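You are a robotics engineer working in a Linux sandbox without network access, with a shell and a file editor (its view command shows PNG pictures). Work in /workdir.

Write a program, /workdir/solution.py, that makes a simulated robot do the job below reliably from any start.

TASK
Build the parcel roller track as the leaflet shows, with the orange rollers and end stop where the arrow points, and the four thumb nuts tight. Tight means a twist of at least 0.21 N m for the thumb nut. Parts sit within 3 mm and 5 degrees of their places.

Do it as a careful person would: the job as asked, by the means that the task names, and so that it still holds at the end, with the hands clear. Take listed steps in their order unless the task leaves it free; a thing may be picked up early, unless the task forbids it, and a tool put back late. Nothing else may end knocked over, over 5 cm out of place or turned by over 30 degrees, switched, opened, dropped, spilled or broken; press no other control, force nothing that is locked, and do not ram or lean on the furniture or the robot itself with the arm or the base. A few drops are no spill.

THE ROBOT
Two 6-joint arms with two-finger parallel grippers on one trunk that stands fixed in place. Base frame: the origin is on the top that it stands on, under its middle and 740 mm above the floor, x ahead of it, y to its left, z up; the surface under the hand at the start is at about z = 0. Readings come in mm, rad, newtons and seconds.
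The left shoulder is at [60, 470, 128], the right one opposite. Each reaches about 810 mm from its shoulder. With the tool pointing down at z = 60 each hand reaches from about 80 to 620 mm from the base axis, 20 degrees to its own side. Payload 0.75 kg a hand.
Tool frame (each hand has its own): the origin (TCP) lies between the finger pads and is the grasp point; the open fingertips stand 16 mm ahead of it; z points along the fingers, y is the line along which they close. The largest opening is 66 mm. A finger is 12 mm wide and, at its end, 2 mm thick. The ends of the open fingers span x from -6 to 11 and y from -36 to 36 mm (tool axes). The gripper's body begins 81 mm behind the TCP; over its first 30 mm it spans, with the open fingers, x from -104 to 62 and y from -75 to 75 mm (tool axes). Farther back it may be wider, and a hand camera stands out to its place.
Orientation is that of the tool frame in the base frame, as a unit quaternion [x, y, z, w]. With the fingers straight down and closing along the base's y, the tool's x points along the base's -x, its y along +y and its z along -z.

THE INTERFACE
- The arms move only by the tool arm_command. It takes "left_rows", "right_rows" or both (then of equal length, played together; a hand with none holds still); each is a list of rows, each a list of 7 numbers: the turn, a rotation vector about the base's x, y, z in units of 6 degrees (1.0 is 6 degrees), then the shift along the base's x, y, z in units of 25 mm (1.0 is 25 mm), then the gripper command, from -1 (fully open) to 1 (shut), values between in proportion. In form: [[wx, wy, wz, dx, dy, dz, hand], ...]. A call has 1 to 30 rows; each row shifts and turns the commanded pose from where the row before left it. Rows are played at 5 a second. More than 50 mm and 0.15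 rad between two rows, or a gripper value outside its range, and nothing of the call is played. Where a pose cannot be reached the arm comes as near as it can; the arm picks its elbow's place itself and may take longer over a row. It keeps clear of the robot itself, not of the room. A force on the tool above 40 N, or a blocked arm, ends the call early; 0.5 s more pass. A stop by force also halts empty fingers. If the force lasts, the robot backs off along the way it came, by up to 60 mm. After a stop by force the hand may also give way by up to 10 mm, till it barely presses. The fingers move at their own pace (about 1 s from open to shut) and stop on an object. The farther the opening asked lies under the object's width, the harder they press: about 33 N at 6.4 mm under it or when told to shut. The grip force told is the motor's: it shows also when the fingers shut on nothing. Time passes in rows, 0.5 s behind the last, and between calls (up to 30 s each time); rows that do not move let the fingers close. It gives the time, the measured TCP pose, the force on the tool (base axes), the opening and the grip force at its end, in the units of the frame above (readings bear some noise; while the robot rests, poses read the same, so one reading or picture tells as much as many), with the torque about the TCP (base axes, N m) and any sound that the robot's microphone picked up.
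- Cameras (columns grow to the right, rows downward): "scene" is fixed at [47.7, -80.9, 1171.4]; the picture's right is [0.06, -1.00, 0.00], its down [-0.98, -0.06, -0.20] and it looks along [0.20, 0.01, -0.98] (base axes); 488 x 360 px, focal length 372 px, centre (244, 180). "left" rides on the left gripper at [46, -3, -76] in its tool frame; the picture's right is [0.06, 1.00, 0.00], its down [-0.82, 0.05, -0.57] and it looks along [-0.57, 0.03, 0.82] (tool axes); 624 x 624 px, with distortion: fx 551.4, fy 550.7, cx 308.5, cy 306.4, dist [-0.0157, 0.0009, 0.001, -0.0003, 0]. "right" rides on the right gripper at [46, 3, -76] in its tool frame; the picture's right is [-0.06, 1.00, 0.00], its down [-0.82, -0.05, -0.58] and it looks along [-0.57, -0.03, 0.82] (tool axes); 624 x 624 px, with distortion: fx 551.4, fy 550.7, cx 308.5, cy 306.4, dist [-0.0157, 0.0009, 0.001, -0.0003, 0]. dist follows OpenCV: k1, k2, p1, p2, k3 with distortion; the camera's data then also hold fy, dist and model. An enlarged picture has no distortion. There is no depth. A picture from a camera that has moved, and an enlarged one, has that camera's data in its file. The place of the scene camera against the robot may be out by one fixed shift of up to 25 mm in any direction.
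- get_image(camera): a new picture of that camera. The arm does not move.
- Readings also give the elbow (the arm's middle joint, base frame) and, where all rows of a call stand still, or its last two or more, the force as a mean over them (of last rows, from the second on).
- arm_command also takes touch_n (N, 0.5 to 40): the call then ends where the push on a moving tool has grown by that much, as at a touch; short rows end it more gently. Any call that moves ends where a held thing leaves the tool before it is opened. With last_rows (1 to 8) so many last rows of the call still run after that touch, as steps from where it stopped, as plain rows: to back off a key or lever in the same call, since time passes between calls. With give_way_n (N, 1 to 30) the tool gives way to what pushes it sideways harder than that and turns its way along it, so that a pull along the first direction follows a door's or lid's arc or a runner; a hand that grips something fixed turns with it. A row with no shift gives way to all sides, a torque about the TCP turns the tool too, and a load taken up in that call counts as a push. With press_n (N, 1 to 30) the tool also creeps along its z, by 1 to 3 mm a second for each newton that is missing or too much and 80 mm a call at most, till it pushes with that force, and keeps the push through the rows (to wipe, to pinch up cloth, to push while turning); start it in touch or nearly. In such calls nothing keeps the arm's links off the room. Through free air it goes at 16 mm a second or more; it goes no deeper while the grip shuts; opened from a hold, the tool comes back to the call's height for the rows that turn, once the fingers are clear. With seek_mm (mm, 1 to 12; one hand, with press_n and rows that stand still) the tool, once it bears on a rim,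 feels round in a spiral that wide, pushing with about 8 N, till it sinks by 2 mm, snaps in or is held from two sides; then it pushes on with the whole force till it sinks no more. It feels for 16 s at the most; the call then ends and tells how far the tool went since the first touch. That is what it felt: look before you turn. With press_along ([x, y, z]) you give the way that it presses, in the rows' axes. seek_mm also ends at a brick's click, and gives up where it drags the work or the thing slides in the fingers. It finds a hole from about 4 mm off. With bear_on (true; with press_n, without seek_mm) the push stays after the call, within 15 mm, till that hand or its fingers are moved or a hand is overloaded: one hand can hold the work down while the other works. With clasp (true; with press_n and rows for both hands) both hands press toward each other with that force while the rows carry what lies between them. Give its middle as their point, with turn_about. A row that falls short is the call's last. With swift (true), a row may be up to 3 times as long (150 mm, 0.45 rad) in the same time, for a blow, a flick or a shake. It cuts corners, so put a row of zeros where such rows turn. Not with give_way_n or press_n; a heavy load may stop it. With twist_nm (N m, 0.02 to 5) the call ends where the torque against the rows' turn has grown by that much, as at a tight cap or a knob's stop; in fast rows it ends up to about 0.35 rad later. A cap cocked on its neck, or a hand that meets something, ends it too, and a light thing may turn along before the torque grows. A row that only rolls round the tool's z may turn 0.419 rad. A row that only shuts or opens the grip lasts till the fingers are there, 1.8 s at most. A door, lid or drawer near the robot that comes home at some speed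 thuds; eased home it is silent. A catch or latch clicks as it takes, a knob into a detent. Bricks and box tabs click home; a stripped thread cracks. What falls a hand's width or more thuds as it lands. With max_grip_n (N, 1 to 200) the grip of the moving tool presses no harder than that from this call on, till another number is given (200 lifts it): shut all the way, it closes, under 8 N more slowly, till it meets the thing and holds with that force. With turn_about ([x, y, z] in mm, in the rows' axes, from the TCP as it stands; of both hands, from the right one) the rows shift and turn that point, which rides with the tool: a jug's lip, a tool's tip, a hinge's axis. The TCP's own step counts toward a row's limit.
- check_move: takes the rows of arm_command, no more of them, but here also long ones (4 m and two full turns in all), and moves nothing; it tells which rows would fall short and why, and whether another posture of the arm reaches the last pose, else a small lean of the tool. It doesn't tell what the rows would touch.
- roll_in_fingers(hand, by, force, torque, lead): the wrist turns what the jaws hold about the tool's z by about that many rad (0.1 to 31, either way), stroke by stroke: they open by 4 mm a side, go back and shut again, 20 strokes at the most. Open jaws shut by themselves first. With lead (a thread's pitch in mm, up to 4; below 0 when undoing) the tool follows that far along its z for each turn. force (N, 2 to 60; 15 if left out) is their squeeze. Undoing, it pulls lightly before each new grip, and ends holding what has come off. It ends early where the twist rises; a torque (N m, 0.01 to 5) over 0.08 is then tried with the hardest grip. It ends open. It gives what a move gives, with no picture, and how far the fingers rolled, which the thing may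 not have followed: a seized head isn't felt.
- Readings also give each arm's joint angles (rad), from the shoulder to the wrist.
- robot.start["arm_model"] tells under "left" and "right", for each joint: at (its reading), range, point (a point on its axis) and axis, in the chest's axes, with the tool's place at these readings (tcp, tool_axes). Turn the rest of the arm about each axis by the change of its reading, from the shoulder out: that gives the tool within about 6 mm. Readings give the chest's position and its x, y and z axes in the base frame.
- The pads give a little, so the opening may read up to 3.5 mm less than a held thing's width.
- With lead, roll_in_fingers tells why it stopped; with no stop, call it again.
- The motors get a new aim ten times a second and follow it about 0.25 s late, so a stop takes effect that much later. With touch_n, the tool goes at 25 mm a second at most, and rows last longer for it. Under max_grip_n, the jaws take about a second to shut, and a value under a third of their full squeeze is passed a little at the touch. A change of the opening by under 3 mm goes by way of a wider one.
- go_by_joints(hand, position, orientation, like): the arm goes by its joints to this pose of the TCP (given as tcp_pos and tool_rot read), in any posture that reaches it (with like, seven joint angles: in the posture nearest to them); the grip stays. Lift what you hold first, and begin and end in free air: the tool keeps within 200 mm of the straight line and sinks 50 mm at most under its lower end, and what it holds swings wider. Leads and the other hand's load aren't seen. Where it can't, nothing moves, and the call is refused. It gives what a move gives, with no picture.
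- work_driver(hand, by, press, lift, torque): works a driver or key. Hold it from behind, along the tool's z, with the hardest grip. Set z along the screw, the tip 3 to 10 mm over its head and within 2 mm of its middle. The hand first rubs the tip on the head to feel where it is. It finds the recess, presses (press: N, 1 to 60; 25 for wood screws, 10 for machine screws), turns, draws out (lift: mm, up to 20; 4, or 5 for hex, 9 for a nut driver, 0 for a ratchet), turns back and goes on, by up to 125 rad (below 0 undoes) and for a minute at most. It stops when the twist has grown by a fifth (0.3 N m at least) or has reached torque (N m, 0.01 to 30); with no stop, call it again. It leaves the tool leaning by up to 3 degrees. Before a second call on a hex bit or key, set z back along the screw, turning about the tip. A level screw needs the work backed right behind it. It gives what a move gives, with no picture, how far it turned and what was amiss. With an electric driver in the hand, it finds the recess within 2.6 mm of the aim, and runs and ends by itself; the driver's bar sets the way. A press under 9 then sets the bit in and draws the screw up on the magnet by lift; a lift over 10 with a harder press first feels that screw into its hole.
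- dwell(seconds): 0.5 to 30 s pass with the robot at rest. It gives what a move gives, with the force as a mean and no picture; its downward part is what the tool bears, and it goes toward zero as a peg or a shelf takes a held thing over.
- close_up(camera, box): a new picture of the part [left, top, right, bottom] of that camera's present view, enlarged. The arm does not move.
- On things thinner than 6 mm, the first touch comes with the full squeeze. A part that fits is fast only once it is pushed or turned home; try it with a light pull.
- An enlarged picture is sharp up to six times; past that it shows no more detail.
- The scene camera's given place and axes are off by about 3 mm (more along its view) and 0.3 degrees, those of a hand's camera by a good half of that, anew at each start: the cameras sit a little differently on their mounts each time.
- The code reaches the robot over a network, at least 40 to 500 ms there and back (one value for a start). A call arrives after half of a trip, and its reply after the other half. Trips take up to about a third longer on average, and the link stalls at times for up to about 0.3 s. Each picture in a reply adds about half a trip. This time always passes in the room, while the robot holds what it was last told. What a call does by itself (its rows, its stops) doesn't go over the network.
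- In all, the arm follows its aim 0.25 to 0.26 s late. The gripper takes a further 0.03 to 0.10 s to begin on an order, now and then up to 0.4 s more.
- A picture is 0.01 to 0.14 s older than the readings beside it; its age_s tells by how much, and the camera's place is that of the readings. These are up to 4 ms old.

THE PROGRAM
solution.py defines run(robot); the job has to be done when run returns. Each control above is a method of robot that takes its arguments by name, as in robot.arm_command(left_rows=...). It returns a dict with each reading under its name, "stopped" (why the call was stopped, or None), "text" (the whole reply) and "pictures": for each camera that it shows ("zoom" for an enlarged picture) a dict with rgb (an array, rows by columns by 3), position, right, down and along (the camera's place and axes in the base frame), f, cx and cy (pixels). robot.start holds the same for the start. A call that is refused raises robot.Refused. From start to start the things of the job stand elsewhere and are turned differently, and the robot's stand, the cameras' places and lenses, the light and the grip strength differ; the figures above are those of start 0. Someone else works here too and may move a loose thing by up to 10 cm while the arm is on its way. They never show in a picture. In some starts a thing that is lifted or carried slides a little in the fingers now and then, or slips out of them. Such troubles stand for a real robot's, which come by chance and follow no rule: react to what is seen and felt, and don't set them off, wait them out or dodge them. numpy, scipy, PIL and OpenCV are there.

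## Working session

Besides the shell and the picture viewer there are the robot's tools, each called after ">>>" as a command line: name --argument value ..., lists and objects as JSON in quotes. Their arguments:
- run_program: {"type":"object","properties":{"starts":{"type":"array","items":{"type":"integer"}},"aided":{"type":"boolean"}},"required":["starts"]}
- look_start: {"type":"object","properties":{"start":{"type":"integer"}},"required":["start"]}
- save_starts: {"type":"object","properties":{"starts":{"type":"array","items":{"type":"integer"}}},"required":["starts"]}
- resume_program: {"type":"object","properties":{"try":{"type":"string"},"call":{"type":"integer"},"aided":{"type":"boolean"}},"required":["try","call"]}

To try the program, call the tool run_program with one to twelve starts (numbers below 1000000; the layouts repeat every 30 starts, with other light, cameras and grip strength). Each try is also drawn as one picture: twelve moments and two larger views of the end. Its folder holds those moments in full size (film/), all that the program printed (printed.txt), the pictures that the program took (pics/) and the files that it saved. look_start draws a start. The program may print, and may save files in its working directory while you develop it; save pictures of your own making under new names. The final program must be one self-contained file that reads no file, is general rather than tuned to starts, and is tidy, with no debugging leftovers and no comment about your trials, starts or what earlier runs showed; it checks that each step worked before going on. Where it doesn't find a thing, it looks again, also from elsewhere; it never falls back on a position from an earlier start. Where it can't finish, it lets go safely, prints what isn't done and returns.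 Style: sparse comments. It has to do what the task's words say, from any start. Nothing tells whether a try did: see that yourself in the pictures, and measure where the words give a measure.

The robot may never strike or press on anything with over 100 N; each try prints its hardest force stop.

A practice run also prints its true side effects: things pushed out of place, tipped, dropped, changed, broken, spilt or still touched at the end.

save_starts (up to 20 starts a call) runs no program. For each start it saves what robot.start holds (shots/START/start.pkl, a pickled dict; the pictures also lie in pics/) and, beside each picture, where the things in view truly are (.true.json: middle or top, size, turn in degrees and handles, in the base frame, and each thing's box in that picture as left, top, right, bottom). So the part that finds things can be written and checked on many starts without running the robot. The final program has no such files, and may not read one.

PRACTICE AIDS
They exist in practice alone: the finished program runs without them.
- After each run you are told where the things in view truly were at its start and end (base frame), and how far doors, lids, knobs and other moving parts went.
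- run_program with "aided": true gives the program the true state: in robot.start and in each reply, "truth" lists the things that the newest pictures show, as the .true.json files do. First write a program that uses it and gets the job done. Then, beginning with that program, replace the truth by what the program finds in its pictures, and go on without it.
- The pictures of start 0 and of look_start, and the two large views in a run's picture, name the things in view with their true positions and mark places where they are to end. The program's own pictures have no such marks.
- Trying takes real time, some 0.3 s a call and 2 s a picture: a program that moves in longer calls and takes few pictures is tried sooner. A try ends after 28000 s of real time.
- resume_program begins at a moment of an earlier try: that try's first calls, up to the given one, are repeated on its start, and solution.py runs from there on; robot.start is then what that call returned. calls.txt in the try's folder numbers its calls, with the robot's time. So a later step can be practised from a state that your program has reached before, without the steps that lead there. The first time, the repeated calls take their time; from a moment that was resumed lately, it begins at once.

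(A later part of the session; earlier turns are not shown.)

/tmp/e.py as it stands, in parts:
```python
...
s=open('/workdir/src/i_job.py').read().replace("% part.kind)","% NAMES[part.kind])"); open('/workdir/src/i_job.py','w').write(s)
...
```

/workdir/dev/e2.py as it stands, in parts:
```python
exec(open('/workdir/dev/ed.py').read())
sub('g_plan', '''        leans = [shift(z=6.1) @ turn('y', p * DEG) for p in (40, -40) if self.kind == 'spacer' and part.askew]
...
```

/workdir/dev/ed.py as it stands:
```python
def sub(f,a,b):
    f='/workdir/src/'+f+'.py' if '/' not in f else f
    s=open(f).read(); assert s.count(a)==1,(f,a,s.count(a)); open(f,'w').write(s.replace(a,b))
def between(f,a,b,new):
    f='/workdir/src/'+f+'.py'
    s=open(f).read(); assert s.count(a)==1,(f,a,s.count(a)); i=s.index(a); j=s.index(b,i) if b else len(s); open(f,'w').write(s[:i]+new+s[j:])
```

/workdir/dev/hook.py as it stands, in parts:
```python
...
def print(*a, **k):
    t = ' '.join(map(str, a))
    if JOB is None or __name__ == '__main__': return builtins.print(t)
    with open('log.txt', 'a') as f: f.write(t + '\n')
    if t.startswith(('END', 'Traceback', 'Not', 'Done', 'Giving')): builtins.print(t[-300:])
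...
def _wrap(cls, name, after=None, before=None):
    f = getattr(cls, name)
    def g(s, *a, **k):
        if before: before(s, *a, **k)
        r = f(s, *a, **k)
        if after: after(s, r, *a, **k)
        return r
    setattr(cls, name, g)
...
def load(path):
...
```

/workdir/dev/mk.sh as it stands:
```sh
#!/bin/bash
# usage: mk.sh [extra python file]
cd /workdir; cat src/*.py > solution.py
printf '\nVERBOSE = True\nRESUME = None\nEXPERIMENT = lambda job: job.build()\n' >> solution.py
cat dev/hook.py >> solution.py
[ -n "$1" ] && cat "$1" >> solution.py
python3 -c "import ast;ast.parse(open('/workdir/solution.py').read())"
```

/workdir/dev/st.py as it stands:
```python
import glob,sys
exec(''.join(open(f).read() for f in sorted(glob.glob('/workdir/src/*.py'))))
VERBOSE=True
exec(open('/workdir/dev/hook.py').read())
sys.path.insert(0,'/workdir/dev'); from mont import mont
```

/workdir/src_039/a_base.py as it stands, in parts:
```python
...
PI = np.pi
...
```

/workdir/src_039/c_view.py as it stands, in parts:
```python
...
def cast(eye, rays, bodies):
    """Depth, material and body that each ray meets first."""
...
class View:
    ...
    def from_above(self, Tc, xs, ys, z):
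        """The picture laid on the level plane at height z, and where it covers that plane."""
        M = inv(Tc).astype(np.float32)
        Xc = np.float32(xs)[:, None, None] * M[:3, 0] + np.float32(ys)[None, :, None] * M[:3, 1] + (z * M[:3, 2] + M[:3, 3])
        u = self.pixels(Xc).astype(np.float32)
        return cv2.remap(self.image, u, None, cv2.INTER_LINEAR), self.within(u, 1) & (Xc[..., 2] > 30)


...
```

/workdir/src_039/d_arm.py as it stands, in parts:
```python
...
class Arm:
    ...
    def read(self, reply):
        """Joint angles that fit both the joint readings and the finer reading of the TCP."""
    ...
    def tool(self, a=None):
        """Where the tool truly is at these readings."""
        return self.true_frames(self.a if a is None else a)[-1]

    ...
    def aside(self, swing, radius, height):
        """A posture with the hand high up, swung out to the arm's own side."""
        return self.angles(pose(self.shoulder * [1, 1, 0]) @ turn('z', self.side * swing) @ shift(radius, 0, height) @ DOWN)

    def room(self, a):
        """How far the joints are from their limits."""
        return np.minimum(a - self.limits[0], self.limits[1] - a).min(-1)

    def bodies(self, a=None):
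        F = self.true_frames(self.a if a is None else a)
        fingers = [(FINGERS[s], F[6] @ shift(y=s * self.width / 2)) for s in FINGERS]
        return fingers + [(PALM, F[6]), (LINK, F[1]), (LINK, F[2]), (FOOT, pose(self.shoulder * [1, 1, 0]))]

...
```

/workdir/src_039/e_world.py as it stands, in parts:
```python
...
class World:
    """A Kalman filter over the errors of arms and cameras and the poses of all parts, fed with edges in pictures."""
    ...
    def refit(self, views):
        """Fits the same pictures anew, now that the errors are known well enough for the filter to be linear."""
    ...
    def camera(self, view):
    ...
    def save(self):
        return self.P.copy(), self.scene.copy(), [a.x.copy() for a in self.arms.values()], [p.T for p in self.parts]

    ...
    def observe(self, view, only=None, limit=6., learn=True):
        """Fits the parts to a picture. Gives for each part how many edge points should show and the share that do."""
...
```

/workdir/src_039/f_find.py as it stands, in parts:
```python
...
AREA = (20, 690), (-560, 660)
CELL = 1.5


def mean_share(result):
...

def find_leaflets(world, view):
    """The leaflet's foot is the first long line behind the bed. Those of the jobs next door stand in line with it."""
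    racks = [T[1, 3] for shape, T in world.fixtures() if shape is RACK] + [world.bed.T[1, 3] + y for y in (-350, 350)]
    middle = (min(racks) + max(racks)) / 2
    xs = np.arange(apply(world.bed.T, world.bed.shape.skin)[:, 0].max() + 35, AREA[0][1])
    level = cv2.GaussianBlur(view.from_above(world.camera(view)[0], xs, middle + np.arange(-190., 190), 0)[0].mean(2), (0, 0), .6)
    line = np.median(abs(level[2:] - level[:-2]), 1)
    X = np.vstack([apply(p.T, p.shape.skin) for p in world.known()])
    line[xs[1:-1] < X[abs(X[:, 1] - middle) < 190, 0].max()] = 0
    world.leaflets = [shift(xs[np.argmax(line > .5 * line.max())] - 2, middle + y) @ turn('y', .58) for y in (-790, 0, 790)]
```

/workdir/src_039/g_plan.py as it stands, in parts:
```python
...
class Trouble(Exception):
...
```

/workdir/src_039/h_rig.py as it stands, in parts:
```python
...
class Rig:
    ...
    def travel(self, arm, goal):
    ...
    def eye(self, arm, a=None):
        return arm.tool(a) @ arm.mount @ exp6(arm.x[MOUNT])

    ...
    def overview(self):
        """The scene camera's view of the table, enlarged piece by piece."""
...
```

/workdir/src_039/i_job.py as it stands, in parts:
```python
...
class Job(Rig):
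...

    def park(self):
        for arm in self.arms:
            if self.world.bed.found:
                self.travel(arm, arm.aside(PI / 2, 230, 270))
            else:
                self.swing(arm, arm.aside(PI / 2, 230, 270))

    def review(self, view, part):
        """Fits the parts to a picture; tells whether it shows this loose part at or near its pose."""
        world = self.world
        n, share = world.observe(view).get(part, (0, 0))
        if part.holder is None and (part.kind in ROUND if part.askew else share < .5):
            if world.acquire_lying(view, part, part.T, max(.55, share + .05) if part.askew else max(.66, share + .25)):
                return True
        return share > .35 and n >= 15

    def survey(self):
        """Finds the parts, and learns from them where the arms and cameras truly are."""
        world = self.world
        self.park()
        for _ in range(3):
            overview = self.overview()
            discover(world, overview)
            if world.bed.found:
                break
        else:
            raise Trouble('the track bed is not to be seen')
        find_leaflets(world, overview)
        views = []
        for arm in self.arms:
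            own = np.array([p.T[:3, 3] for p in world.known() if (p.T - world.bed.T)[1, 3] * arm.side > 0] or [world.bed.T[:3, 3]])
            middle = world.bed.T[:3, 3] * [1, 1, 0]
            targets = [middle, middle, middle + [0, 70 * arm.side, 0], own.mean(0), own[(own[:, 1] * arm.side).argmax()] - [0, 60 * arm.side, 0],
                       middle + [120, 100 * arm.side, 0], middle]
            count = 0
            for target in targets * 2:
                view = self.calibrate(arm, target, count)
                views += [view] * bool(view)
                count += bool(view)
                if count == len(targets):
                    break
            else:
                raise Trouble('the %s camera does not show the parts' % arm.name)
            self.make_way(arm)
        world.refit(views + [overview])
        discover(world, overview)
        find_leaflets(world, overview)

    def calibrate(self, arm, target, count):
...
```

>>> save_starts --starts '[1040,1041,1042,1043,1044,1045,1046,1047,1048,1049,1050,1051,1052,1053,1054,1055,1056,1057,1058,1059]'

```text
shots/1040: start.pkl, pics/000_scene.true.json, pics/000_right.true.json, pics/000_left.true.json
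shots/1041: start.pkl, pics/000_scene.true.json, pics/000_right.true.json, pics/000_left.true.json
shots/1042: start.pkl, pics/000_scene.true.json, pics/000_right.true.json, pics/000_left.true.json
shots/1043: start.pkl, pics/000_scene.true.json, pics/000_right.true.json, pics/000_left.true.json
shots/1044: start.pkl, pics/000_scene.true.json, pics/000_right.true.json, pics/000_left.true.json
shots/1045: start.pkl, pics/000_scene.true.json, pics/000_right.true.json, pics/000_left.true.json
shots/1046: start.pkl, pics/000_scene.true.json, pics/000_right.true.json, pics/000_left.true.json
shots/1047: start.pkl, pics/000_scene.true.json, pics/000_right.true.json, pics/000_left.true.json
shots/1048: start.pkl, pics/000_scene.true.json, pics/000_right.true.json, pics/000_left.true.json
shots/1049: start.pkl, pics/000_scene.true.json, pics/000_right.true.json, pics/000_left.true.json
shots/1050: start.pkl, pics/000_scene.true.json, pics/000_right.true.json, pics/000_left.true.json
shots/1051: start.pkl, pics/000_scene.true.json, pics/000_right.true.json, pics/000_left.true.json
shots/1052: start.pkl, pics/000_scene.true.json, pics/000_right.true.json, pics/000_left.true.json
shots/1053: start.pkl, pics/000_scene.true.json, pics/000_right.true.json, pics/000_left.true.json
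shots/1054: start.pkl, pics/000_scene.true.json, pics/000_right.true.json, pics/000_left.true.json
shots/1055: start.pkl, pics/000_scene.true.json, pics/000_right.true.json, pics/000_left.true.json
shots/1056: start.pkl, pics/000_scene.true.json, pics/000_right.true.json, pics/000_left.true.json
shots/1057: start.pkl, pics/000_scene.true.json, pics/000_right.true.json, pics/000_left.true.json
shots/1058: start.pkl, pics/000_scene.true.json, pics/000_right.true.json, pics/000_left.true.json
shots/1059: start.pkl, pics/000_scene.true.json, pics/000_right.true.json, pics/000_left.true.json
```

```bash
cd /workdir; cat > dev/v2.py <<'EOF'
import json, glob, numpy as np
np.set_printoptions(precision=2, suppress=True, linewidth=200)
rows = []
for d in sorted(glob.glob('shots/*'), key=lambda s: int(s.split('/')[1])) + sorted(glob.glob('runs/040_*')):
    j = json.load(open(d + '/pics/000_scene.json'))
    p, a = np.array(j['position']), np.array(j['along']); hit = p - a * p[2] / a[2]
    rows.append((d.split('/')[1], p.round(), hit[:2].round(), round(j['f']), round(np.degrees(np.arcsin(-a[2])))))
for r in sorted(rows, key=lambda r: r[1][1]): print(*r)
EOF
python3 dev/v2.py
```

```text
1050 [-303. -985. 1576.] [433.  38.] 494 51
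1026 [-302. -960. 1411.] [314.  74.] 494 50
1030 [-302. -689. 1070.] [339. 112.] 494 46
1004 [-261. -642.  674.] [436.  21.] 462 35
040_start128 [-230. -628.  717.] [364. -34.] 403 40
23 [  42. -511.  919.] [292.  33.] 345 57
28 [-132. -467.  897.] [339. 117.] 449 50
1032 [-166. -423.  907.] [312. 138.] 446 51
3 [ -51. -289. 1406.] [294. 107.] 491 69
21 [  55. -282. 1048.] [262.  90.] 327 68
1011 [ -72. -280. 1390.] [289.  94.] 494 69
25 [  59. -264. 1082.] [278.  47.] 387 71
6 [  92. -235. 1056.] [285.  88.] 322 70
1027 [-109. -232. 1380.] [286.  76.] 494 70
1020 [ -71. -220. 1127.] [375. -17.] 350 66
1005 [   3. -215. 1094.] [328.  93.] 364 68
1001 [-153. -213. 1373.] [289.  70.] 494 69
1038 [-112. -213. 1386.] [341. 110.] 494 68
1010 [   9. -207. 1073.] [323.  69.] 378 69
1003 [ -42. -206. 1404.] [316. 110.] 494 71
1037 [-132. -205. 1399.] [350. 108.] 494 68
24 [  10. -200. 1086.] [335.  63.] 387 69
040_start122 [ -16. -195. 1119.] [287.  85.] 450 70
1016 [-140. -185. 1409.] [234. 124.] 494 71
040_start131 [  69. -183. 1073.] [297.  99.] 348 71
1045 [  80. -180. 1106.] [302.  94.] 360 72
1025 [-150. -162. 1364.] [339.  86.] 494 68
1054 [  41. -138. 1079.] [326.  48.] 370 72
1052 [  46. -137. 1146.] [290.  90.] 436 74
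4 [  71. -136. 1074.] [299. 109.] 360 73
1055 [ -41. -132. 1046.] [318.  30.] 362 69
040_start120 [   1. -128. 1077.] [280.  83.] 424 72
1017 [  82. -123. 1082.] [321. 118.] 387 73
040_start124 [  18. -121. 1062.] [327. 117.] 402 70
1041 [-148. -114. 1395.] [344.  76.] 494 69
040_start126 [  88. -105. 1082.] [298. 118.] 369 74
1029 [ -90. -101. 1101.] [371. -44.] 348 67
1056 [  60. -100. 1075.] [280.  95.] 416 75
1036 [  70.  -92. 1125.] [282.  18.] 382 78
1024 [  87.  -89. 1084.] [258.  73.] 425 78
1053 [ -93.  -87. 1414.] [332.  70.] 494 72
0 [  48.  -81. 1171.] [282. -68.] 372 79
1018 [  78.  -73. 1092.] [279.  93.] 423 77
1034 [ -57.  -69. 1072.] [300.  75.] 414 70
20 [  85.  -61. 1119.] [389.  86.] 360 73
1022 [  60.  -57. 1170.] [285.   7.] 402 79
040_start127 [  76.  -44. 1091.] [297.  90.] 411 77
18 [  11.  -34. 1088.] [338.  20.] 383 73
1008 [  40.  -18. 1096.] [323.  10.] 392 75
1048 [  21.   -2. 1093.] [260.  -2.] 406 78
5 [-149.    5. 1377.] [347.  35.] 494 70
1007 [ -18.   11. 1073.] [282.  54.] 426 74
1058 [ -27.   11. 1111.] [247.  31.] 382 76
1015 [ -52.   12. 1083.] [317.   6.] 411 71
16 [  22.   16. 1120.] [241.  31.] 379 79
040_start129 [  94.   16. 1095.] [276.  32.] 362 81
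15 [-260.   21. 1408.] [297.  30.] 494 68
17 [  93.   28. 1101.] [256.  40.] 441 82
14 [  51.   33. 1105.] [254.  38.] 431 80
19 [  60.   34. 1151.] [285.  42.] 381 79
1009 [  12.   42. 1139.] [293.  47.] 385 76
27 [  10.   44. 1130.] [298.  32.] 467 76
1051 [ -64.   46. 1203.] [253.  25.] 442 75
1013 [  91.   47. 1097.] [253.  45.] 424 82
1040 [  78.   48. 1121.] [256.  15.] 428 81
1042 [  21.   53. 1073.] [276.  34.] 383 77
040_start121 [ -20.   56. 1215.] [242.  23.] 442 78
1059 [  36.   65. 1077.] [262.  28.] 404 78
7 [  11.   74. 1073.] [292.  49.] 457 75
12 [  69.   74. 1121.] [242.  33.] 419 81
8 [   5.   76. 1118.] [227.  39.] 385 79
1049 [ -16.   81. 1119.] [230.  14.] 387 77
9 [-101.   83. 1391.] [302.  31.] 494 74
1019 [ -18.   83. 1118.] [209.  63.] 383 78
1028 [ -70.   94. 1094.] [224.  60.] 394 75
1039 [  31.   96. 1143.] [321.  66.] 386 76
1000 [  40.  109. 1076.] [273.  55.] 411 77
1014 [  29.  112. 1146.] [259.  48.] 426 78
1021 [  -8.  112. 1218.] [241.  62.] 398 78
1035 [ -50.  114. 1106.] [241.  58.] 386 75
1012 [ -12.  119. 1061.] [284.  61.] 431 74
1047 [ -29.  120. 1047.] [299.  58.] 421 72
1006 [-104.  132. 1073.] [284.  35.] 446 70
22 [ -23.  136. 1055.] [287.  85.] 434 73
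1044 [ -76.  144. 1070.] [272.  45.] 420 71
1057 [ -11.  145. 1058.] [284.  89.] 424 74
1 [  -7.  146. 1217.] [221.  88.] 430 79
29 [-123.  156. 1077.] [254.  71.] 395 70
10 [  21.  168. 1061.] [280. 106.] 400 76
040_start123 [ -61.  177. 1043.] [287.  65.] 416 71
2 [ -77.  185. 1105.] [296.  95.] 455 71
26 [   1.  203. 1087.] [220. 157.] 404 78
1046 [  10.  207. 1088.] [214. 145.] 390 79
11 [-118.  230. 1385.] [293.  81.] 494 72
1002 [ -18.  251. 1070.] [249. 109.] 376 74
1033 [-108.  289. 1380.] [300.  67.] 494 71
13 [ 28. 653. 805.] [327.  53.] 388 50
1023 [ -83.  785. 1145.] [317.  24.] 494 53
040_start125 [-185.  821. 1037.] [303.  34.] 494 48
040_start130 [-475.  885. 1390.] [336.  58.] 494 50
1043 [ 57. 890. 378.] [ 347. -177.] 462 19
1031 [-146. 1145.  599.] [367. -48.] 494 25
```

```bash
cd /workdir; python3 - <<'EOF'
from PIL import Image
ids = [1043, 1031, 1004, 1023, 1030, 1050]
im = Image.new('RGB', (3*488, 2*360))
for k, i in enumerate(ids):
    a = Image.open('shots/%d/pics/000_scene.png' % i); print(i, a.size); im.paste(a, (488*(k%3), 360*(k//3)))
im.save('view/a.png')
EOF
```

```text
1043 (488, 360)
1031 (488, 360)
1004 (488, 360)
1023 (488, 360)
1030 (488, 360)
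1050 (488, 360)
```

View /workdir/view/a.png

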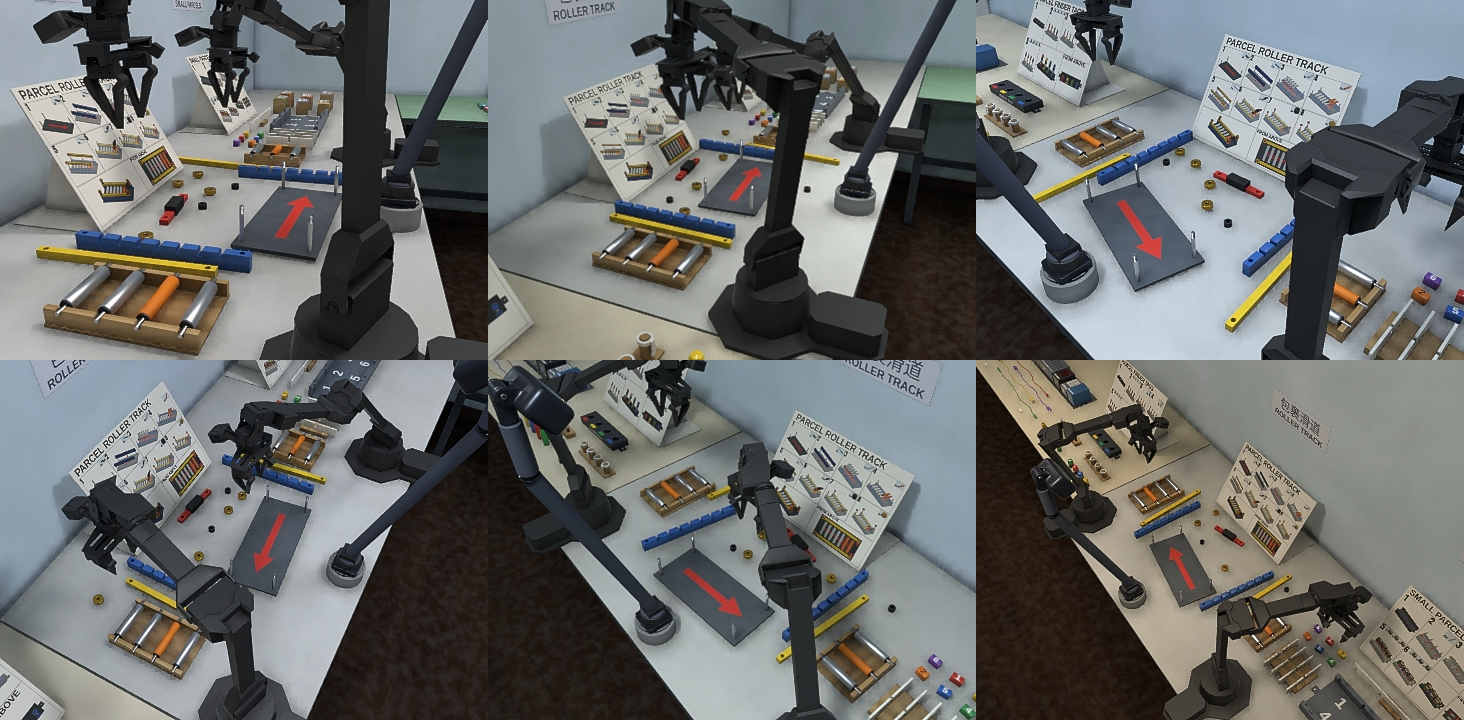

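>>> save_starts --starts '[1060,1061,1062,1063,1064,1065,1066,1067,1068,1069,1070,1071,1072,1073,1074,1075,1076,1077,1078,1079]'

```text
shots/1060: start.pkl, pics/000_scene.true.json, pics/000_right.true.json, pics/000_left.true.json
shots/1061: start.pkl, pics/000_scene.true.json, pics/000_right.true.json, pics/000_left.true.json
shots/1062: start.pkl, pics/000_scene.true.json, pics/000_right.true.json, pics/000_left.true.json
shots/1063: start.pkl, pics/000_scene.true.json, pics/000_right.true.json, pics/000_left.true.json
shots/1064: start.pkl, pics/000_scene.true.json, pics/000_right.true.json, pics/000_left.true.json
shots/1065: start.pkl, pics/000_scene.true.json, pics/000_right.true.json, pics/000_left.true.json
shots/1066: start.pkl, pics/000_scene.true.json, pics/000_right.true.json, pics/000_left.true.json
shots/1067: start.pkl, pics/000_scene.true.json, pics/000_right.true.json, pics/000_left.true.json
shots/1068: start.pkl, pics/000_scene.true.json, pics/000_right.true.json, pics/000_left.true.json
shots/1069: start.pkl, pics/000_scene.true.json, pics/000_right.true.json, pics/000_left.true.json
shots/1070: start.pkl, pics/000_scene.true.json, pics/000_right.true.json, pics/000_left.true.json
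shots/1071: start.pkl, pics/000_scene.true.json, pics/000_right.true.json, pics/000_left.true.json
shots/1072: start.pkl, pics/000_scene.true.json, pics/000_right.true.json, pics/000_left.true.json
shots/1073: start.pkl, pics/000_scene.true.json, pics/000_right.true.json, pics/000_left.true.json
shots/1074: start.pkl, pics/000_scene.true.json, pics/000_right.true.json, pics/000_left.true.json
shots/1075: start.pkl, pics/000_scene.true.json, pics/000_right.true.json, pics/000_left.true.json
shots/1076: start.pkl, pics/000_scene.true.json, pics/000_right.true.json, pics/000_left.true.json
shots/1077: start.pkl, pics/000_scene.true.json, pics/000_right.true.json, pics/000_left.true.json
shots/1078: start.pkl, pics/000_scene.true.json, pics/000_right.true.json, pics/000_left.true.json
shots/1079: start.pkl, pics/000_scene.true.json, pics/000_right.true.json, pics/000_left.true.json
```

>>> save_starts --starts '[1080,1081,1082,1083,1084,1085,1086,1087,1088,1089,1090,1091,1092,1093,1094,1095,1096,1097,1098,1099]'

```text
shots/1080: start.pkl, pics/000_scene.true.json, pics/000_right.true.json, pics/000_left.true.json
shots/1081: start.pkl, pics/000_scene.true.json, pics/000_right.true.json, pics/000_left.true.json
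shots/1082: start.pkl, pics/000_scene.true.json, pics/000_right.true.json, pics/000_left.true.json
shots/1083: start.pkl, pics/000_scene.true.json, pics/000_right.true.json, pics/000_left.true.json
shots/1084: start.pkl, pics/000_scene.true.json, pics/000_right.true.json, pics/000_left.true.json
shots/1085: start.pkl, pics/000_scene.true.json, pics/000_right.true.json, pics/000_left.true.json
shots/1086: start.pkl, pics/000_scene.true.json, pics/000_right.true.json, pics/000_left.true.json
shots/1087: start.pkl, pics/000_scene.true.json, pics/000_right.true.json, pics/000_left.true.json
shots/1088: start.pkl, pics/000_scene.true.json, pics/000_right.true.json, pics/000_left.true.json
shots/1089: start.pkl, pics/000_scene.true.json, pics/000_right.true.json, pics/000_left.true.json
shots/1090: start.pkl, pics/000_scene.true.json, pics/000_right.true.json, pics/000_left.true.json
shots/1091: start.pkl, pics/000_scene.true.json, pics/000_right.true.json, pics/000_left.true.json
shots/1092: start.pkl, pics/000_scene.true.json, pics/000_right.true.json, pics/000_left.true.json
shots/1093: start.pkl, pics/000_scene.true.json, pics/000_right.true.json, pics/000_left.true.json
shots/1094: start.pkl, pics/000_scene.true.json, pics/000_right.true.json, pics/000_left.true.json
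shots/1095: start.pkl, pics/000_scene.true.json, pics/000_right.true.json, pics/000_left.true.json
shots/1096: start.pkl, pics/000_scene.true.json, pics/000_right.true.json, pics/000_left.true.json
shots/1097: start.pkl, pics/000_scene.true.json, pics/000_right.true.json, pics/000_left.true.json
shots/1098: start.pkl, pics/000_scene.true.json, pics/000_right.true.json, pics/000_left.true.json
shots/1099: start.pkl, pics/000_scene.true.json, pics/000_right.true.json, pics/000_left.true.json
```

>>> save_starts --starts '[1100,1101,1102,1103,1104,1105,1106,1107,1108,1109,1110,1111,1112,1113,1114,1115,1116,1117,1118,1119]'

```text
shots/1100: start.pkl, pics/000_scene.true.json, pics/000_right.true.json, pics/000_left.true.json
shots/1101: start.pkl, pics/000_scene.true.json, pics/000_right.true.json, pics/000_left.true.json
shots/1102: start.pkl, pics/000_scene.true.json, pics/000_right.true.json, pics/000_left.true.json
shots/1103: start.pkl, pics/000_scene.true.json, pics/000_right.true.json, pics/000_left.true.json
shots/1104: start.pkl, pics/000_scene.true.json, pics/000_right.true.json, pics/000_left.true.json
shots/1105: start.pkl, pics/000_scene.true.json, pics/000_right.true.json, pics/000_left.true.json
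shots/1106: start.pkl, pics/000_scene.true.json, pics/000_right.true.json, pics/000_left.true.json
shots/1107: start.pkl, pics/000_scene.true.json, pics/000_right.true.json, pics/000_left.true.json
shots/1108: start.pkl, pics/000_scene.true.json, pics/000_right.true.json, pics/000_left.true.json
shots/1109: start.pkl, pics/000_scene.true.json, pics/000_right.true.json, pics/000_left.true.json
shots/1110: start.pkl, pics/000_scene.true.json, pics/000_right.true.json, pics/000_left.true.json
shots/1111: start.pkl, pics/000_scene.true.json, pics/000_right.true.json, pics/000_left.true.json
shots/1112: start.pkl, pics/000_scene.true.json, pics/000_right.true.json, pics/000_left.true.json
shots/1113: start.pkl, pics/000_scene.true.json, pics/000_right.true.json, pics/000_left.true.json
shots/1114: start.pkl, pics/000_scene.true.json, pics/000_right.true.json, pics/000_left.true.json
shots/1115: start.pkl, pics/000_scene.true.json, pics/000_right.true.json, pics/000_left.true.json
shots/1116: start.pkl, pics/000_scene.true.json, pics/000_right.true.json, pics/000_left.true.json
shots/1117: start.pkl, pics/000_scene.true.json, pics/000_right.true.json, pics/000_left.true.json
shots/1118: start.pkl, pics/000_scene.true.json, pics/000_right.true.json, pics/000_left.true.json
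shots/1119: start.pkl, pics/000_scene.true.json, pics/000_right.true.json, pics/000_left.true.json
```

>>> save_starts --starts '[1120,1121,1122,1123,1124,1125,1126,1127,1128,1129,1130,1131,1132,1133,1134,1135,1136,1137,1138,1139]'

```text
shots/1120: start.pkl, pics/000_scene.true.json, pics/000_right.true.json, pics/000_left.true.json
shots/1121: start.pkl, pics/000_scene.true.json, pics/000_right.true.json, pics/000_left.true.json
shots/1122: start.pkl, pics/000_scene.true.json, pics/000_right.true.json, pics/000_left.true.json
shots/1123: start.pkl, pics/000_scene.true.json, pics/000_right.true.json, pics/000_left.true.json
shots/1124: start.pkl, pics/000_scene.true.json, pics/000_right.true.json, pics/000_left.true.json
shots/1125: start.pkl, pics/000_scene.true.json, pics/000_right.true.json, pics/000_left.true.json
shots/1126: start.pkl, pics/000_scene.true.json, pics/000_right.true.json, pics/000_left.true.json
shots/1127: start.pkl, pics/000_scene.true.json, pics/000_right.true.json, pics/000_left.true.json
shots/1128: start.pkl, pics/000_scene.true.json, pics/000_right.true.json, pics/000_left.true.json
shots/1129: start.pkl, pics/000_scene.true.json, pics/000_right.true.json, pics/000_left.true.json
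shots/1130: start.pkl, pics/000_scene.true.json, pics/000_right.true.json, pics/000_left.true.json
shots/1131: start.pkl, pics/000_scene.true.json, pics/000_right.true.json, pics/000_left.true.json
shots/1132: start.pkl, pics/000_scene.true.json, pics/000_right.true.json, pics/000_left.true.json
shots/1133: start.pkl, pics/000_scene.true.json, pics/000_right.true.json, pics/000_left.true.json
shots/1134: start.pkl, pics/000_scene.true.json, pics/000_right.true.json, pics/000_left.true.json
shots/1135: start.pkl, pics/000_scene.true.json, pics/000_right.true.json, pics/000_left.true.json
shots/1136: start.pkl, pics/000_scene.true.json, pics/000_right.true.json, pics/000_left.true.json
shots/1137: start.pkl, pics/000_scene.true.json, pics/000_right.true.json, pics/000_left.true.json
shots/1138: start.pkl, pics/000_scene.true.json, pics/000_right.true.json, pics/000_left.true.json
shots/1139: start.pkl, pics/000_scene.true.json, pics/000_right.true.json, pics/000_left.true.json
```

>>> save_starts --starts '[1140,1141,1142,1143,1144,1145,1146,1147,1148,1149,1150,1151,1152,1153,1154,1155,1156,1157,1158,1159]'

```text
shots/1140: start.pkl, pics/000_scene.true.json, pics/000_right.true.json, pics/000_left.true.json
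shots/1141: start.pkl, pics/000_scene.true.json, pics/000_right.true.json, pics/000_left.true.json
shots/1142: start.pkl, pics/000_scene.true.json, pics/000_right.true.json, pics/000_left.true.json
shots/1143: start.pkl, pics/000_scene.true.json, pics/000_right.true.json, pics/000_left.true.json
shots/1144: start.pkl, pics/000_scene.true.json, pics/000_right.true.json, pics/000_left.true.json
shots/1145: start.pkl, pics/000_scene.true.json, pics/000_right.true.json, pics/000_left.true.json
shots/1146: start.pkl, pics/000_scene.true.json, pics/000_right.true.json, pics/000_left.true.json
shots/1147: start.pkl, pics/000_scene.true.json, pics/000_right.true.json, pics/000_left.true.json
shots/1148: start.pkl, pics/000_scene.true.json, pics/000_right.true.json, pics/000_left.true.json
shots/1149: start.pkl, pics/000_scene.true.json, pics/000_right.true.json, pics/000_left.true.json
shots/1150: start.pkl, pics/000_scene.true.json, pics/000_right.true.json, pics/000_left.true.json
shots/1151: start.pkl, pics/000_scene.true.json, pics/000_right.true.json, pics/000_left.true.json
shots/1152: start.pkl, pics/000_scene.true.json, pics/000_right.true.json, pics/000_left.true.json
shots/1153: start.pkl, pics/000_scene.true.json, pics/000_right.true.json, pics/000_left.true.json
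shots/1154: start.pkl, pics/000_scene.true.json, pics/000_right.true.json, pics/000_left.true.json
shots/1155: start.pkl, pics/000_scene.true.json, pics/000_right.true.json, pics/000_left.true.json
shots/1156: start.pkl, pics/000_scene.true.json, pics/000_right.true.json, pics/000_left.true.json
shots/1157: start.pkl, pics/000_scene.true.json, pics/000_right.true.json, pics/000_left.true.json
shots/1158: start.pkl, pics/000_scene.true.json, pics/000_right.true.json, pics/000_left.true.json
shots/1159: start.pkl, pics/000_scene.true.json, pics/000_right.true.json, pics/000_left.true.json
```

>>> save_starts --starts '[1160,1161,1162,1163,1164,1165,1166,1167,1168,1169,1170,1171,1172,1173,1174,1175,1176,1177,1178,1179]'

```text
shots/1160: start.pkl, pics/000_scene.true.json, pics/000_right.true.json, pics/000_left.true.json
shots/1161: start.pkl, pics/000_scene.true.json, pics/000_right.true.json, pics/000_left.true.json
shots/1162: start.pkl, pics/000_scene.true.json, pics/000_right.true.json, pics/000_left.true.json
shots/1163: start.pkl, pics/000_scene.true.json, pics/000_right.true.json, pics/000_left.true.json
shots/1164: start.pkl, pics/000_scene.true.json, pics/000_right.true.json, pics/000_left.true.json
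shots/1165: start.pkl, pics/000_scene.true.json, pics/000_right.true.json, pics/000_left.true.json
shots/1166: start.pkl, pics/000_scene.true.json, pics/000_right.true.json, pics/000_left.true.json
shots/1167: start.pkl, pics/000_scene.true.json, pics/000_right.true.json, pics/000_left.true.json
shots/1168: start.pkl, pics/000_scene.true.json, pics/000_right.true.json, pics/000_left.true.json
shots/1169: start.pkl, pics/000_scene.true.json, pics/000_right.true.json, pics/000_left.true.json
shots/1170: start.pkl, pics/000_scene.true.json, pics/000_right.true.json, pics/000_left.true.json
shots/1171: start.pkl, pics/000_scene.true.json, pics/000_right.true.json, pics/000_left.true.json
shots/1172: start.pkl, pics/000_scene.true.json, pics/000_right.true.json, pics/000_left.true.json
shots/1173: start.pkl, pics/000_scene.true.json, pics/000_right.true.json, pics/000_left.true.json
shots/1174: start.pkl, pics/000_scene.true.json, pics/000_right.true.json, pics/000_left.true.json
shots/1175: start.pkl, pics/000_scene.true.json, pics/000_right.true.json, pics/000_left.true.json
shots/1176: start.pkl, pics/000_scene.true.json, pics/000_right.true.json, pics/000_left.true.json
shots/1177: start.pkl, pics/000_scene.true.json, pics/000_right.true.json, pics/000_left.true.json
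shots/1178: start.pkl, pics/000_scene.true.json, pics/000_right.true.json, pics/000_left.true.json
shots/1179: start.pkl, pics/000_scene.true.json, pics/000_right.true.json, pics/000_left.true.json
```

```bash
cd /workdir; python3 dev/v2.py | awk '$NF<60' | grep -v 040_ ; python3 - <<'EOF'
import pickle, numpy as np
s = pickle.load(open('/workdir/shots/1043/start.pkl','rb'))
print(s['arm_model']['left']['range'])
import glob
L = np.array([[*pickle.load(open(f,'rb'))[k + '_tcp_pos']] for f in glob.glob('/workdir/shots/1*/start.pkl') for k in ('left','right')])
L[:,1] = abs(L[:,1]); print(L.min(0), L.max(0))
EOF
```

```text
1175 [ -302. -1040.  1339.] [327. 111.] 494 46
1086 [ -148. -1018.   789.] [362. 116.] 494 32
1050 [-303. -985. 1576.] [433.  38.] 494 51
1101 [ -93. -968.  934.] [308.  99.] 494 39
1026 [-302. -960. 1411.] [314.  74.] 494 50
1120 [-184. -917. 1503.] [309.  91.] 494 53
1077 [-179. -897. 1128.] [389.  67.] 494 45
1105 [ -88. -869. 1093.] [322.  56.] 494 47
1145 [-142. -831. 1030.] [308.  68.] 494 46
1178 [-474. -771.  950.] [329.  66.] 494 39
1173 [ -58. -744. 1171.] [263.  63.] 474 53
1123 [ -89. -700. 1204.] [297.  53.] 492 55
1030 [-302. -689. 1070.] [339. 112.] 494 46
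1004 [-261. -642.  674.] [436.  21.] 462 35
1103 [-118. -633. 1220.] [299.  53.] 494 57
1160 [ -13. -618.  830.] [367. 113.] 388 45
1163 [ -81. -596.  992.] [337. 104.] 484 51
1148 [-264. -574.  749.] [369. -20.] 379 42
23 [  42. -511.  919.] [292.  33.] 345 57
1125 [-279. -476.  840.] [318.  96.] 477 45
28 [-132. -467.  897.] [339. 117.] 449 50
1078 [-140. -456.  899.] [365. 147.] 436 49
1114 [-135. -436.  899.] [330. 103.] 436 52
1179 [-130. -435.  888.] [325. 124.] 453 51
1162 [ -18. -433.  945.] [302.  40.] 371 59
1032 [-166. -423.  907.] [312. 138.] 446 51
13 [ 28. 653. 805.] [327.  53.] 388 50
1023 [ -83.  785. 1145.] [317.  24.] 494 53
1073 [-187.  798. 1081.] [283.  19.] 494 50
1043 [ 57. 890. 378.] [ 347. -177.] 462 19
1133 [-255.  905.  930.] [301.  -1.] 494 41
1146 [-429. 1048. 1277.] [359.  28.] 494 45
1031 [-146. 1145.  599.] [367. -48.] 494 25
[[-3.05433, 3.05433], [-1.81514, 1.22173], [0.0, 0.0], [0.03491, 3.10669], [-3.05433, 3.05433], [-1.8326, 2.19911], [-3.05433, 3.05433]]
[250.7   0.  202.9] [429.2 633.2 358.4]
```

```bash
cd /workdir; cat > dev/v3.py <<'EOF'
exec(open('/workdir/dev/st.py').read())
ids = [1175,1086,1050,1101,1077,1178,1173,1030,1004,1160,1148,23,28,1162,1032,13,1023,1073,1043,1133,1146,1031, 1000, 1001, 1033, 1003]
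X = np.array([[x, y, 0.] for x in range(100, 560, 25) for y in range(-420, 520, 25)])
bed = (abs(X[:, 0] - 250) < 130) & (abs(X[:, 1] - 35) < 150)
for i in ids:
    s = pickle.load(open('shots/%d/start.pkl' % i, 'rb')); W = World(s); eye = np.array(s['pictures']['scene']['position'])
    txt = ''
    for arm in W.arms.values():
        C = [(sw, r, h) for sw in (1.57, 2.2, .9, .3, -.3) for r, h in ((230, 270), (330, 230), (430, 230))]
        H = np.array([cast(eye, X - eye, arm.bodies(arm.aside(*c)))[2] >= 0 for c in C])
        cost = H.mean(1) + H[:, bed].mean(1); k = cost.argmin(); now = cast(eye, X - eye, arm.bodies())[2] >= 0
        if cost[0] > .03: txt += ' %s: start %.2f/%.2f old %.2f/%.2f best %s %.2f/%.2f' % (arm.name, now.mean(), now[bed].mean(), H[0].mean(), H[0, bed].mean(), C[k], H[k].mean(), H[k, bed].mean())
    print(i, eye.round(), txt)
print([(c, W.arms['left'].room(W.arms['left'].aside(*c)).round(2)) for c in C])
EOF
python3 dev/v3.py
```

```text
1175 [ -302. -1040.  1339.]  right: start 0.27/0.42 old 0.22/0.34 best (2.2, 430, 230) 0.05/0.00
1086 [ -148. -1018.   789.]  right: start 0.32/0.50 old 0.79/0.92 best (0.3, 430, 230) 0.31/0.11
1050 [-303. -985. 1576.]  right: start 0.17/0.00 old 0.14/0.09 best (2.2, 430, 230) 0.02/0.00
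1101 [ -93. -968.  934.]  right: start 0.33/0.61 old 0.38/0.72 best (2.2, 430, 230) 0.07/0.00
1077 [-179. -897. 1128.]  right: start 0.24/0.02 old 0.24/0.45 best (2.2, 430, 230) 0.04/0.00
1178 [-474. -771.  950.]  right: start 0.17/0.00 old 0.31/0.05 best (1.57, 430, 230) 0.09/0.00
1173 [ -58. -744. 1171.]  right: start 0.30/0.48 old 0.11/0.08 best (2.2, 430, 230) 0.01/0.00
1030 [-302. -689. 1070.]  right: start 0.28/0.14 old 0.23/0.08 best (1.57, 430, 230) 0.02/0.00
1004 [-261. -642.  674.]  right: start 0.20/0.00 old 0.36/0.10 best (1.57, 430, 230) 0.07/0.00
1160 [ -13. -618.  830.]  right: start 0.27/0.00 old 0.19/0.32 best (1.57, 430, 230) 0.01/0.00
1148 [-264. -574.  749.]  right: start 0.15/0.00 old 0.33/0.05 best (1.57, 430, 230) 0.02/0.00
23 [  42. -511.  919.]  right: start 0.28/0.25 old 0.06/0.00 best (1.57, 430, 230) 0.01/0.00
28 [-132. -467.  897.]  right: start 0.07/0.00 old 0.14/0.00 best (1.57, 430, 230) 0.01/0.00
1162 [ -18. -433.  945.]  right: start 0.32/0.31 old 0.06/0.00 best (1.57, 330, 230) 0.01/0.00
1032 [-166. -423.  907.]  right: start 0.03/0.00 old 0.12/0.00 best (1.57, 330, 230) 0.01/0.00
13 [ 28. 653. 805.]  left: start 0.45/0.86 old 0.18/0.45 best (2.2, 430, 230) 0.03/0.00
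1023 [ -83.  785. 1145.]  left: start 0.23/0.20 old 0.17/0.30 best (2.2, 430, 230) 0.03/0.00
1073 [-187.  798. 1081.]  left: start 0.26/0.28 old 0.28/0.60 best (2.2, 430, 230) 0.05/0.00
1043 [ 57. 890. 378.]  left: start 0.28/0.35 old 0.56/0.67 best (-0.3, 230, 270) 0.14/0.20
1133 [-255.  905.  930.]  left: start 0.31/0.39 old 0.56/0.73 best (1.57, 430, 230) 0.23/0.00
1146 [-429. 1048. 1277.]  left: start 0.23/0.26 old 0.36/0.59 best (2.2, 430, 230) 0.10/0.00
1031 [-146. 1145.  599.]  left: start 0.36/0.61 old 0.73/0.95 best (0.3, 230, 270) 0.30/0.43
1000 [  40.  109. 1076.] 
1001 [-153. -213. 1373.] 
1033 [-108.  289. 1380.]  left: start 0.17/0.00 old 0.05/0.00 best (1.57, 430, 230) 0.03/0.00
1003 [ -42. -206. 1404.] 
[((1.57, 230, 270), np.float64(0.42)), ((1.57, 330, 230), np.float64(0.58)), ((1.57, 430, 230), np.float64(0.48)), ((2.2, 230, 270), np.float64(0.42)), ((2.2, 330, 230), np.float64(0.58)), ((2.2, 430, 230), np.float64(0.48)), ((0.9, 230, 270), np.float64(0.42)), ((0.9, 330, 230), np.float64(0.58)), ((0.9, 430, 230), np.float64(0.48)), ((0.3, 230, 270), np.float64(0.42)), ((0.3, 330, 230), np.float64(0.58)), ((0.3, 430, 230), np.float64(0.48)), ((-0.3, 230, 270), np.float64(0.42)), ((-0.3, 330, 230), np.float64(0.58)), ((-0.3, 430, 230), np.float64(0.48))]
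```

```bash
cd /workdir; cat dev/ed.py; cat > /tmp/e1.py <<'EOF'
exec(open('/workdir/dev/ed.py').read())
between('i_job', "    def park(self):", "    def review(", '''    def park(self, X=SPOTS):
        """Takes the arms to where they hide the fewest of these spots from the scene camera; gives those still hidden."""
        eye, hidden = self.lenses['scene'].given[:3, 3], np.zeros(len(X), bool)
        for arm in self.arms:
            A = [arm.aside(swing, radius, 290) for swing in (PI / 2, .9, .3, -.3) for radius in (230, 330, 430)]
            behind = np.array([cast(eye, X - eye, arm.bodies(a))[2] >= 0 for a in A])
            k = np.argmax(behind.mean(1) < behind.mean(1).min() + .02)
            self.travel(arm, A[k])
            hidden |= behind[k]
        return X[hidden]

''')
between('i_job', "        self.park()\n        for _ in range(3):\n            overview", "        views = []\n        for arm in self.arms:\n            own", '''        unseen, overviews = SPOTS, []
        while len(overviews) < 4 and (world.bed.lost or len(unseen) > .05 * len(SPOTS) and len(overviews) < 3):
            unseen = self.park(unseen if len(unseen) else SPOTS)
            overviews.append(self.overview())
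            world.observe(overviews[-1])
            discover(world, overviews[-1])
        if world.bed.lost:
            raise Trouble('the track bed is not to be seen')
        find_leaflets(world, overviews)
''')
sub('i_job', '''        world.refit(views + [overview])
        discover(world, overview)
        find_leaflets(world, overview)
''', '''        world.refit(views + overviews)
        for view in overviews:
            discover(world, view)
        find_leaflets(world, overviews)
''')
sub('f_find', "def find_leaflets(world, view):", "def find_leaflets(world, views):")
sub('f_find', '''    level = cv2.GaussianBlur(view.from_above(world.camera(view)[0], xs, middle + np.arange(-190., 190), 0)[0].mean(2), (0, 0), .6)
''', '''    images = [view.from_above(world.camera(view)[0], xs, middle + np.arange(-190., 190), 0)[0] for view in views]
    level = cv2.GaussianBlur(np.max(images, 0).mean(2), (0, 0), .6)
''')
sub('f_find', "CELL = 1.5\n", "CELL = 1.5\nSPOTS = np.array([[x, y, 0.] for x in range(120, 560, 25) for y in range(-400, 500, 25)])\n")
EOF
python3 /tmp/e1.py; cat > dev/x10.py <<'EOF'

def _survey_only(robot):
    job = Job(robot)
    try: job.survey()
    except Trouble as t: print('Giving up', t)
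    W = job.world
    print('Not found:', [p.kind for p in W.parts if p.lost], 'leaflet', W.leaflets[1][:2, 3].round() if W.leaflets else None, 'scene', W.scene[:3].round())
_run = _survey_only
_wrap(Job, 'park', after=lambda s, r, *a: print('park', len(r), [a.tool()[:3, 3].round() for a in s.arms]))
_wrap(Job, 'calibrate', after=lambda s, r, arm, t, c: print('calibrate', arm.name, c, bool(r)))
_d = discover
def discover(world, view, *a, **k):
    r = _d(world, view, *a, **k); print('discovered', [(p.kind, *p.T[:2, 3].round().tolist()) for p in r], 'bed', world.bed.T[:2, 3].round(), 'scene', world.scene[:3].round()); cv2.imwrite('d%04d.jpg' % view.n, view.rgb[:, :, ::-1]); return r
EOF
dev/mk.sh dev/x10.py
```

```text
def sub(f,a,b):
    f='/workdir/src/'+f+'.py' if '/' not in f else f
    s=open(f).read(); assert s.count(a)==1,(f,a,s.count(a)); open(f,'w').write(s.replace(a,b))
def between(f,a,b,new):
    f='/workdir/src/'+f+'.py'
    s=open(f).read(); assert s.count(a)==1,(f,a,s.count(a)); i=s.index(a); j=s.index(b,i) if b else len(s); open(f,'w').write(s[:i]+new+s[j:])
```

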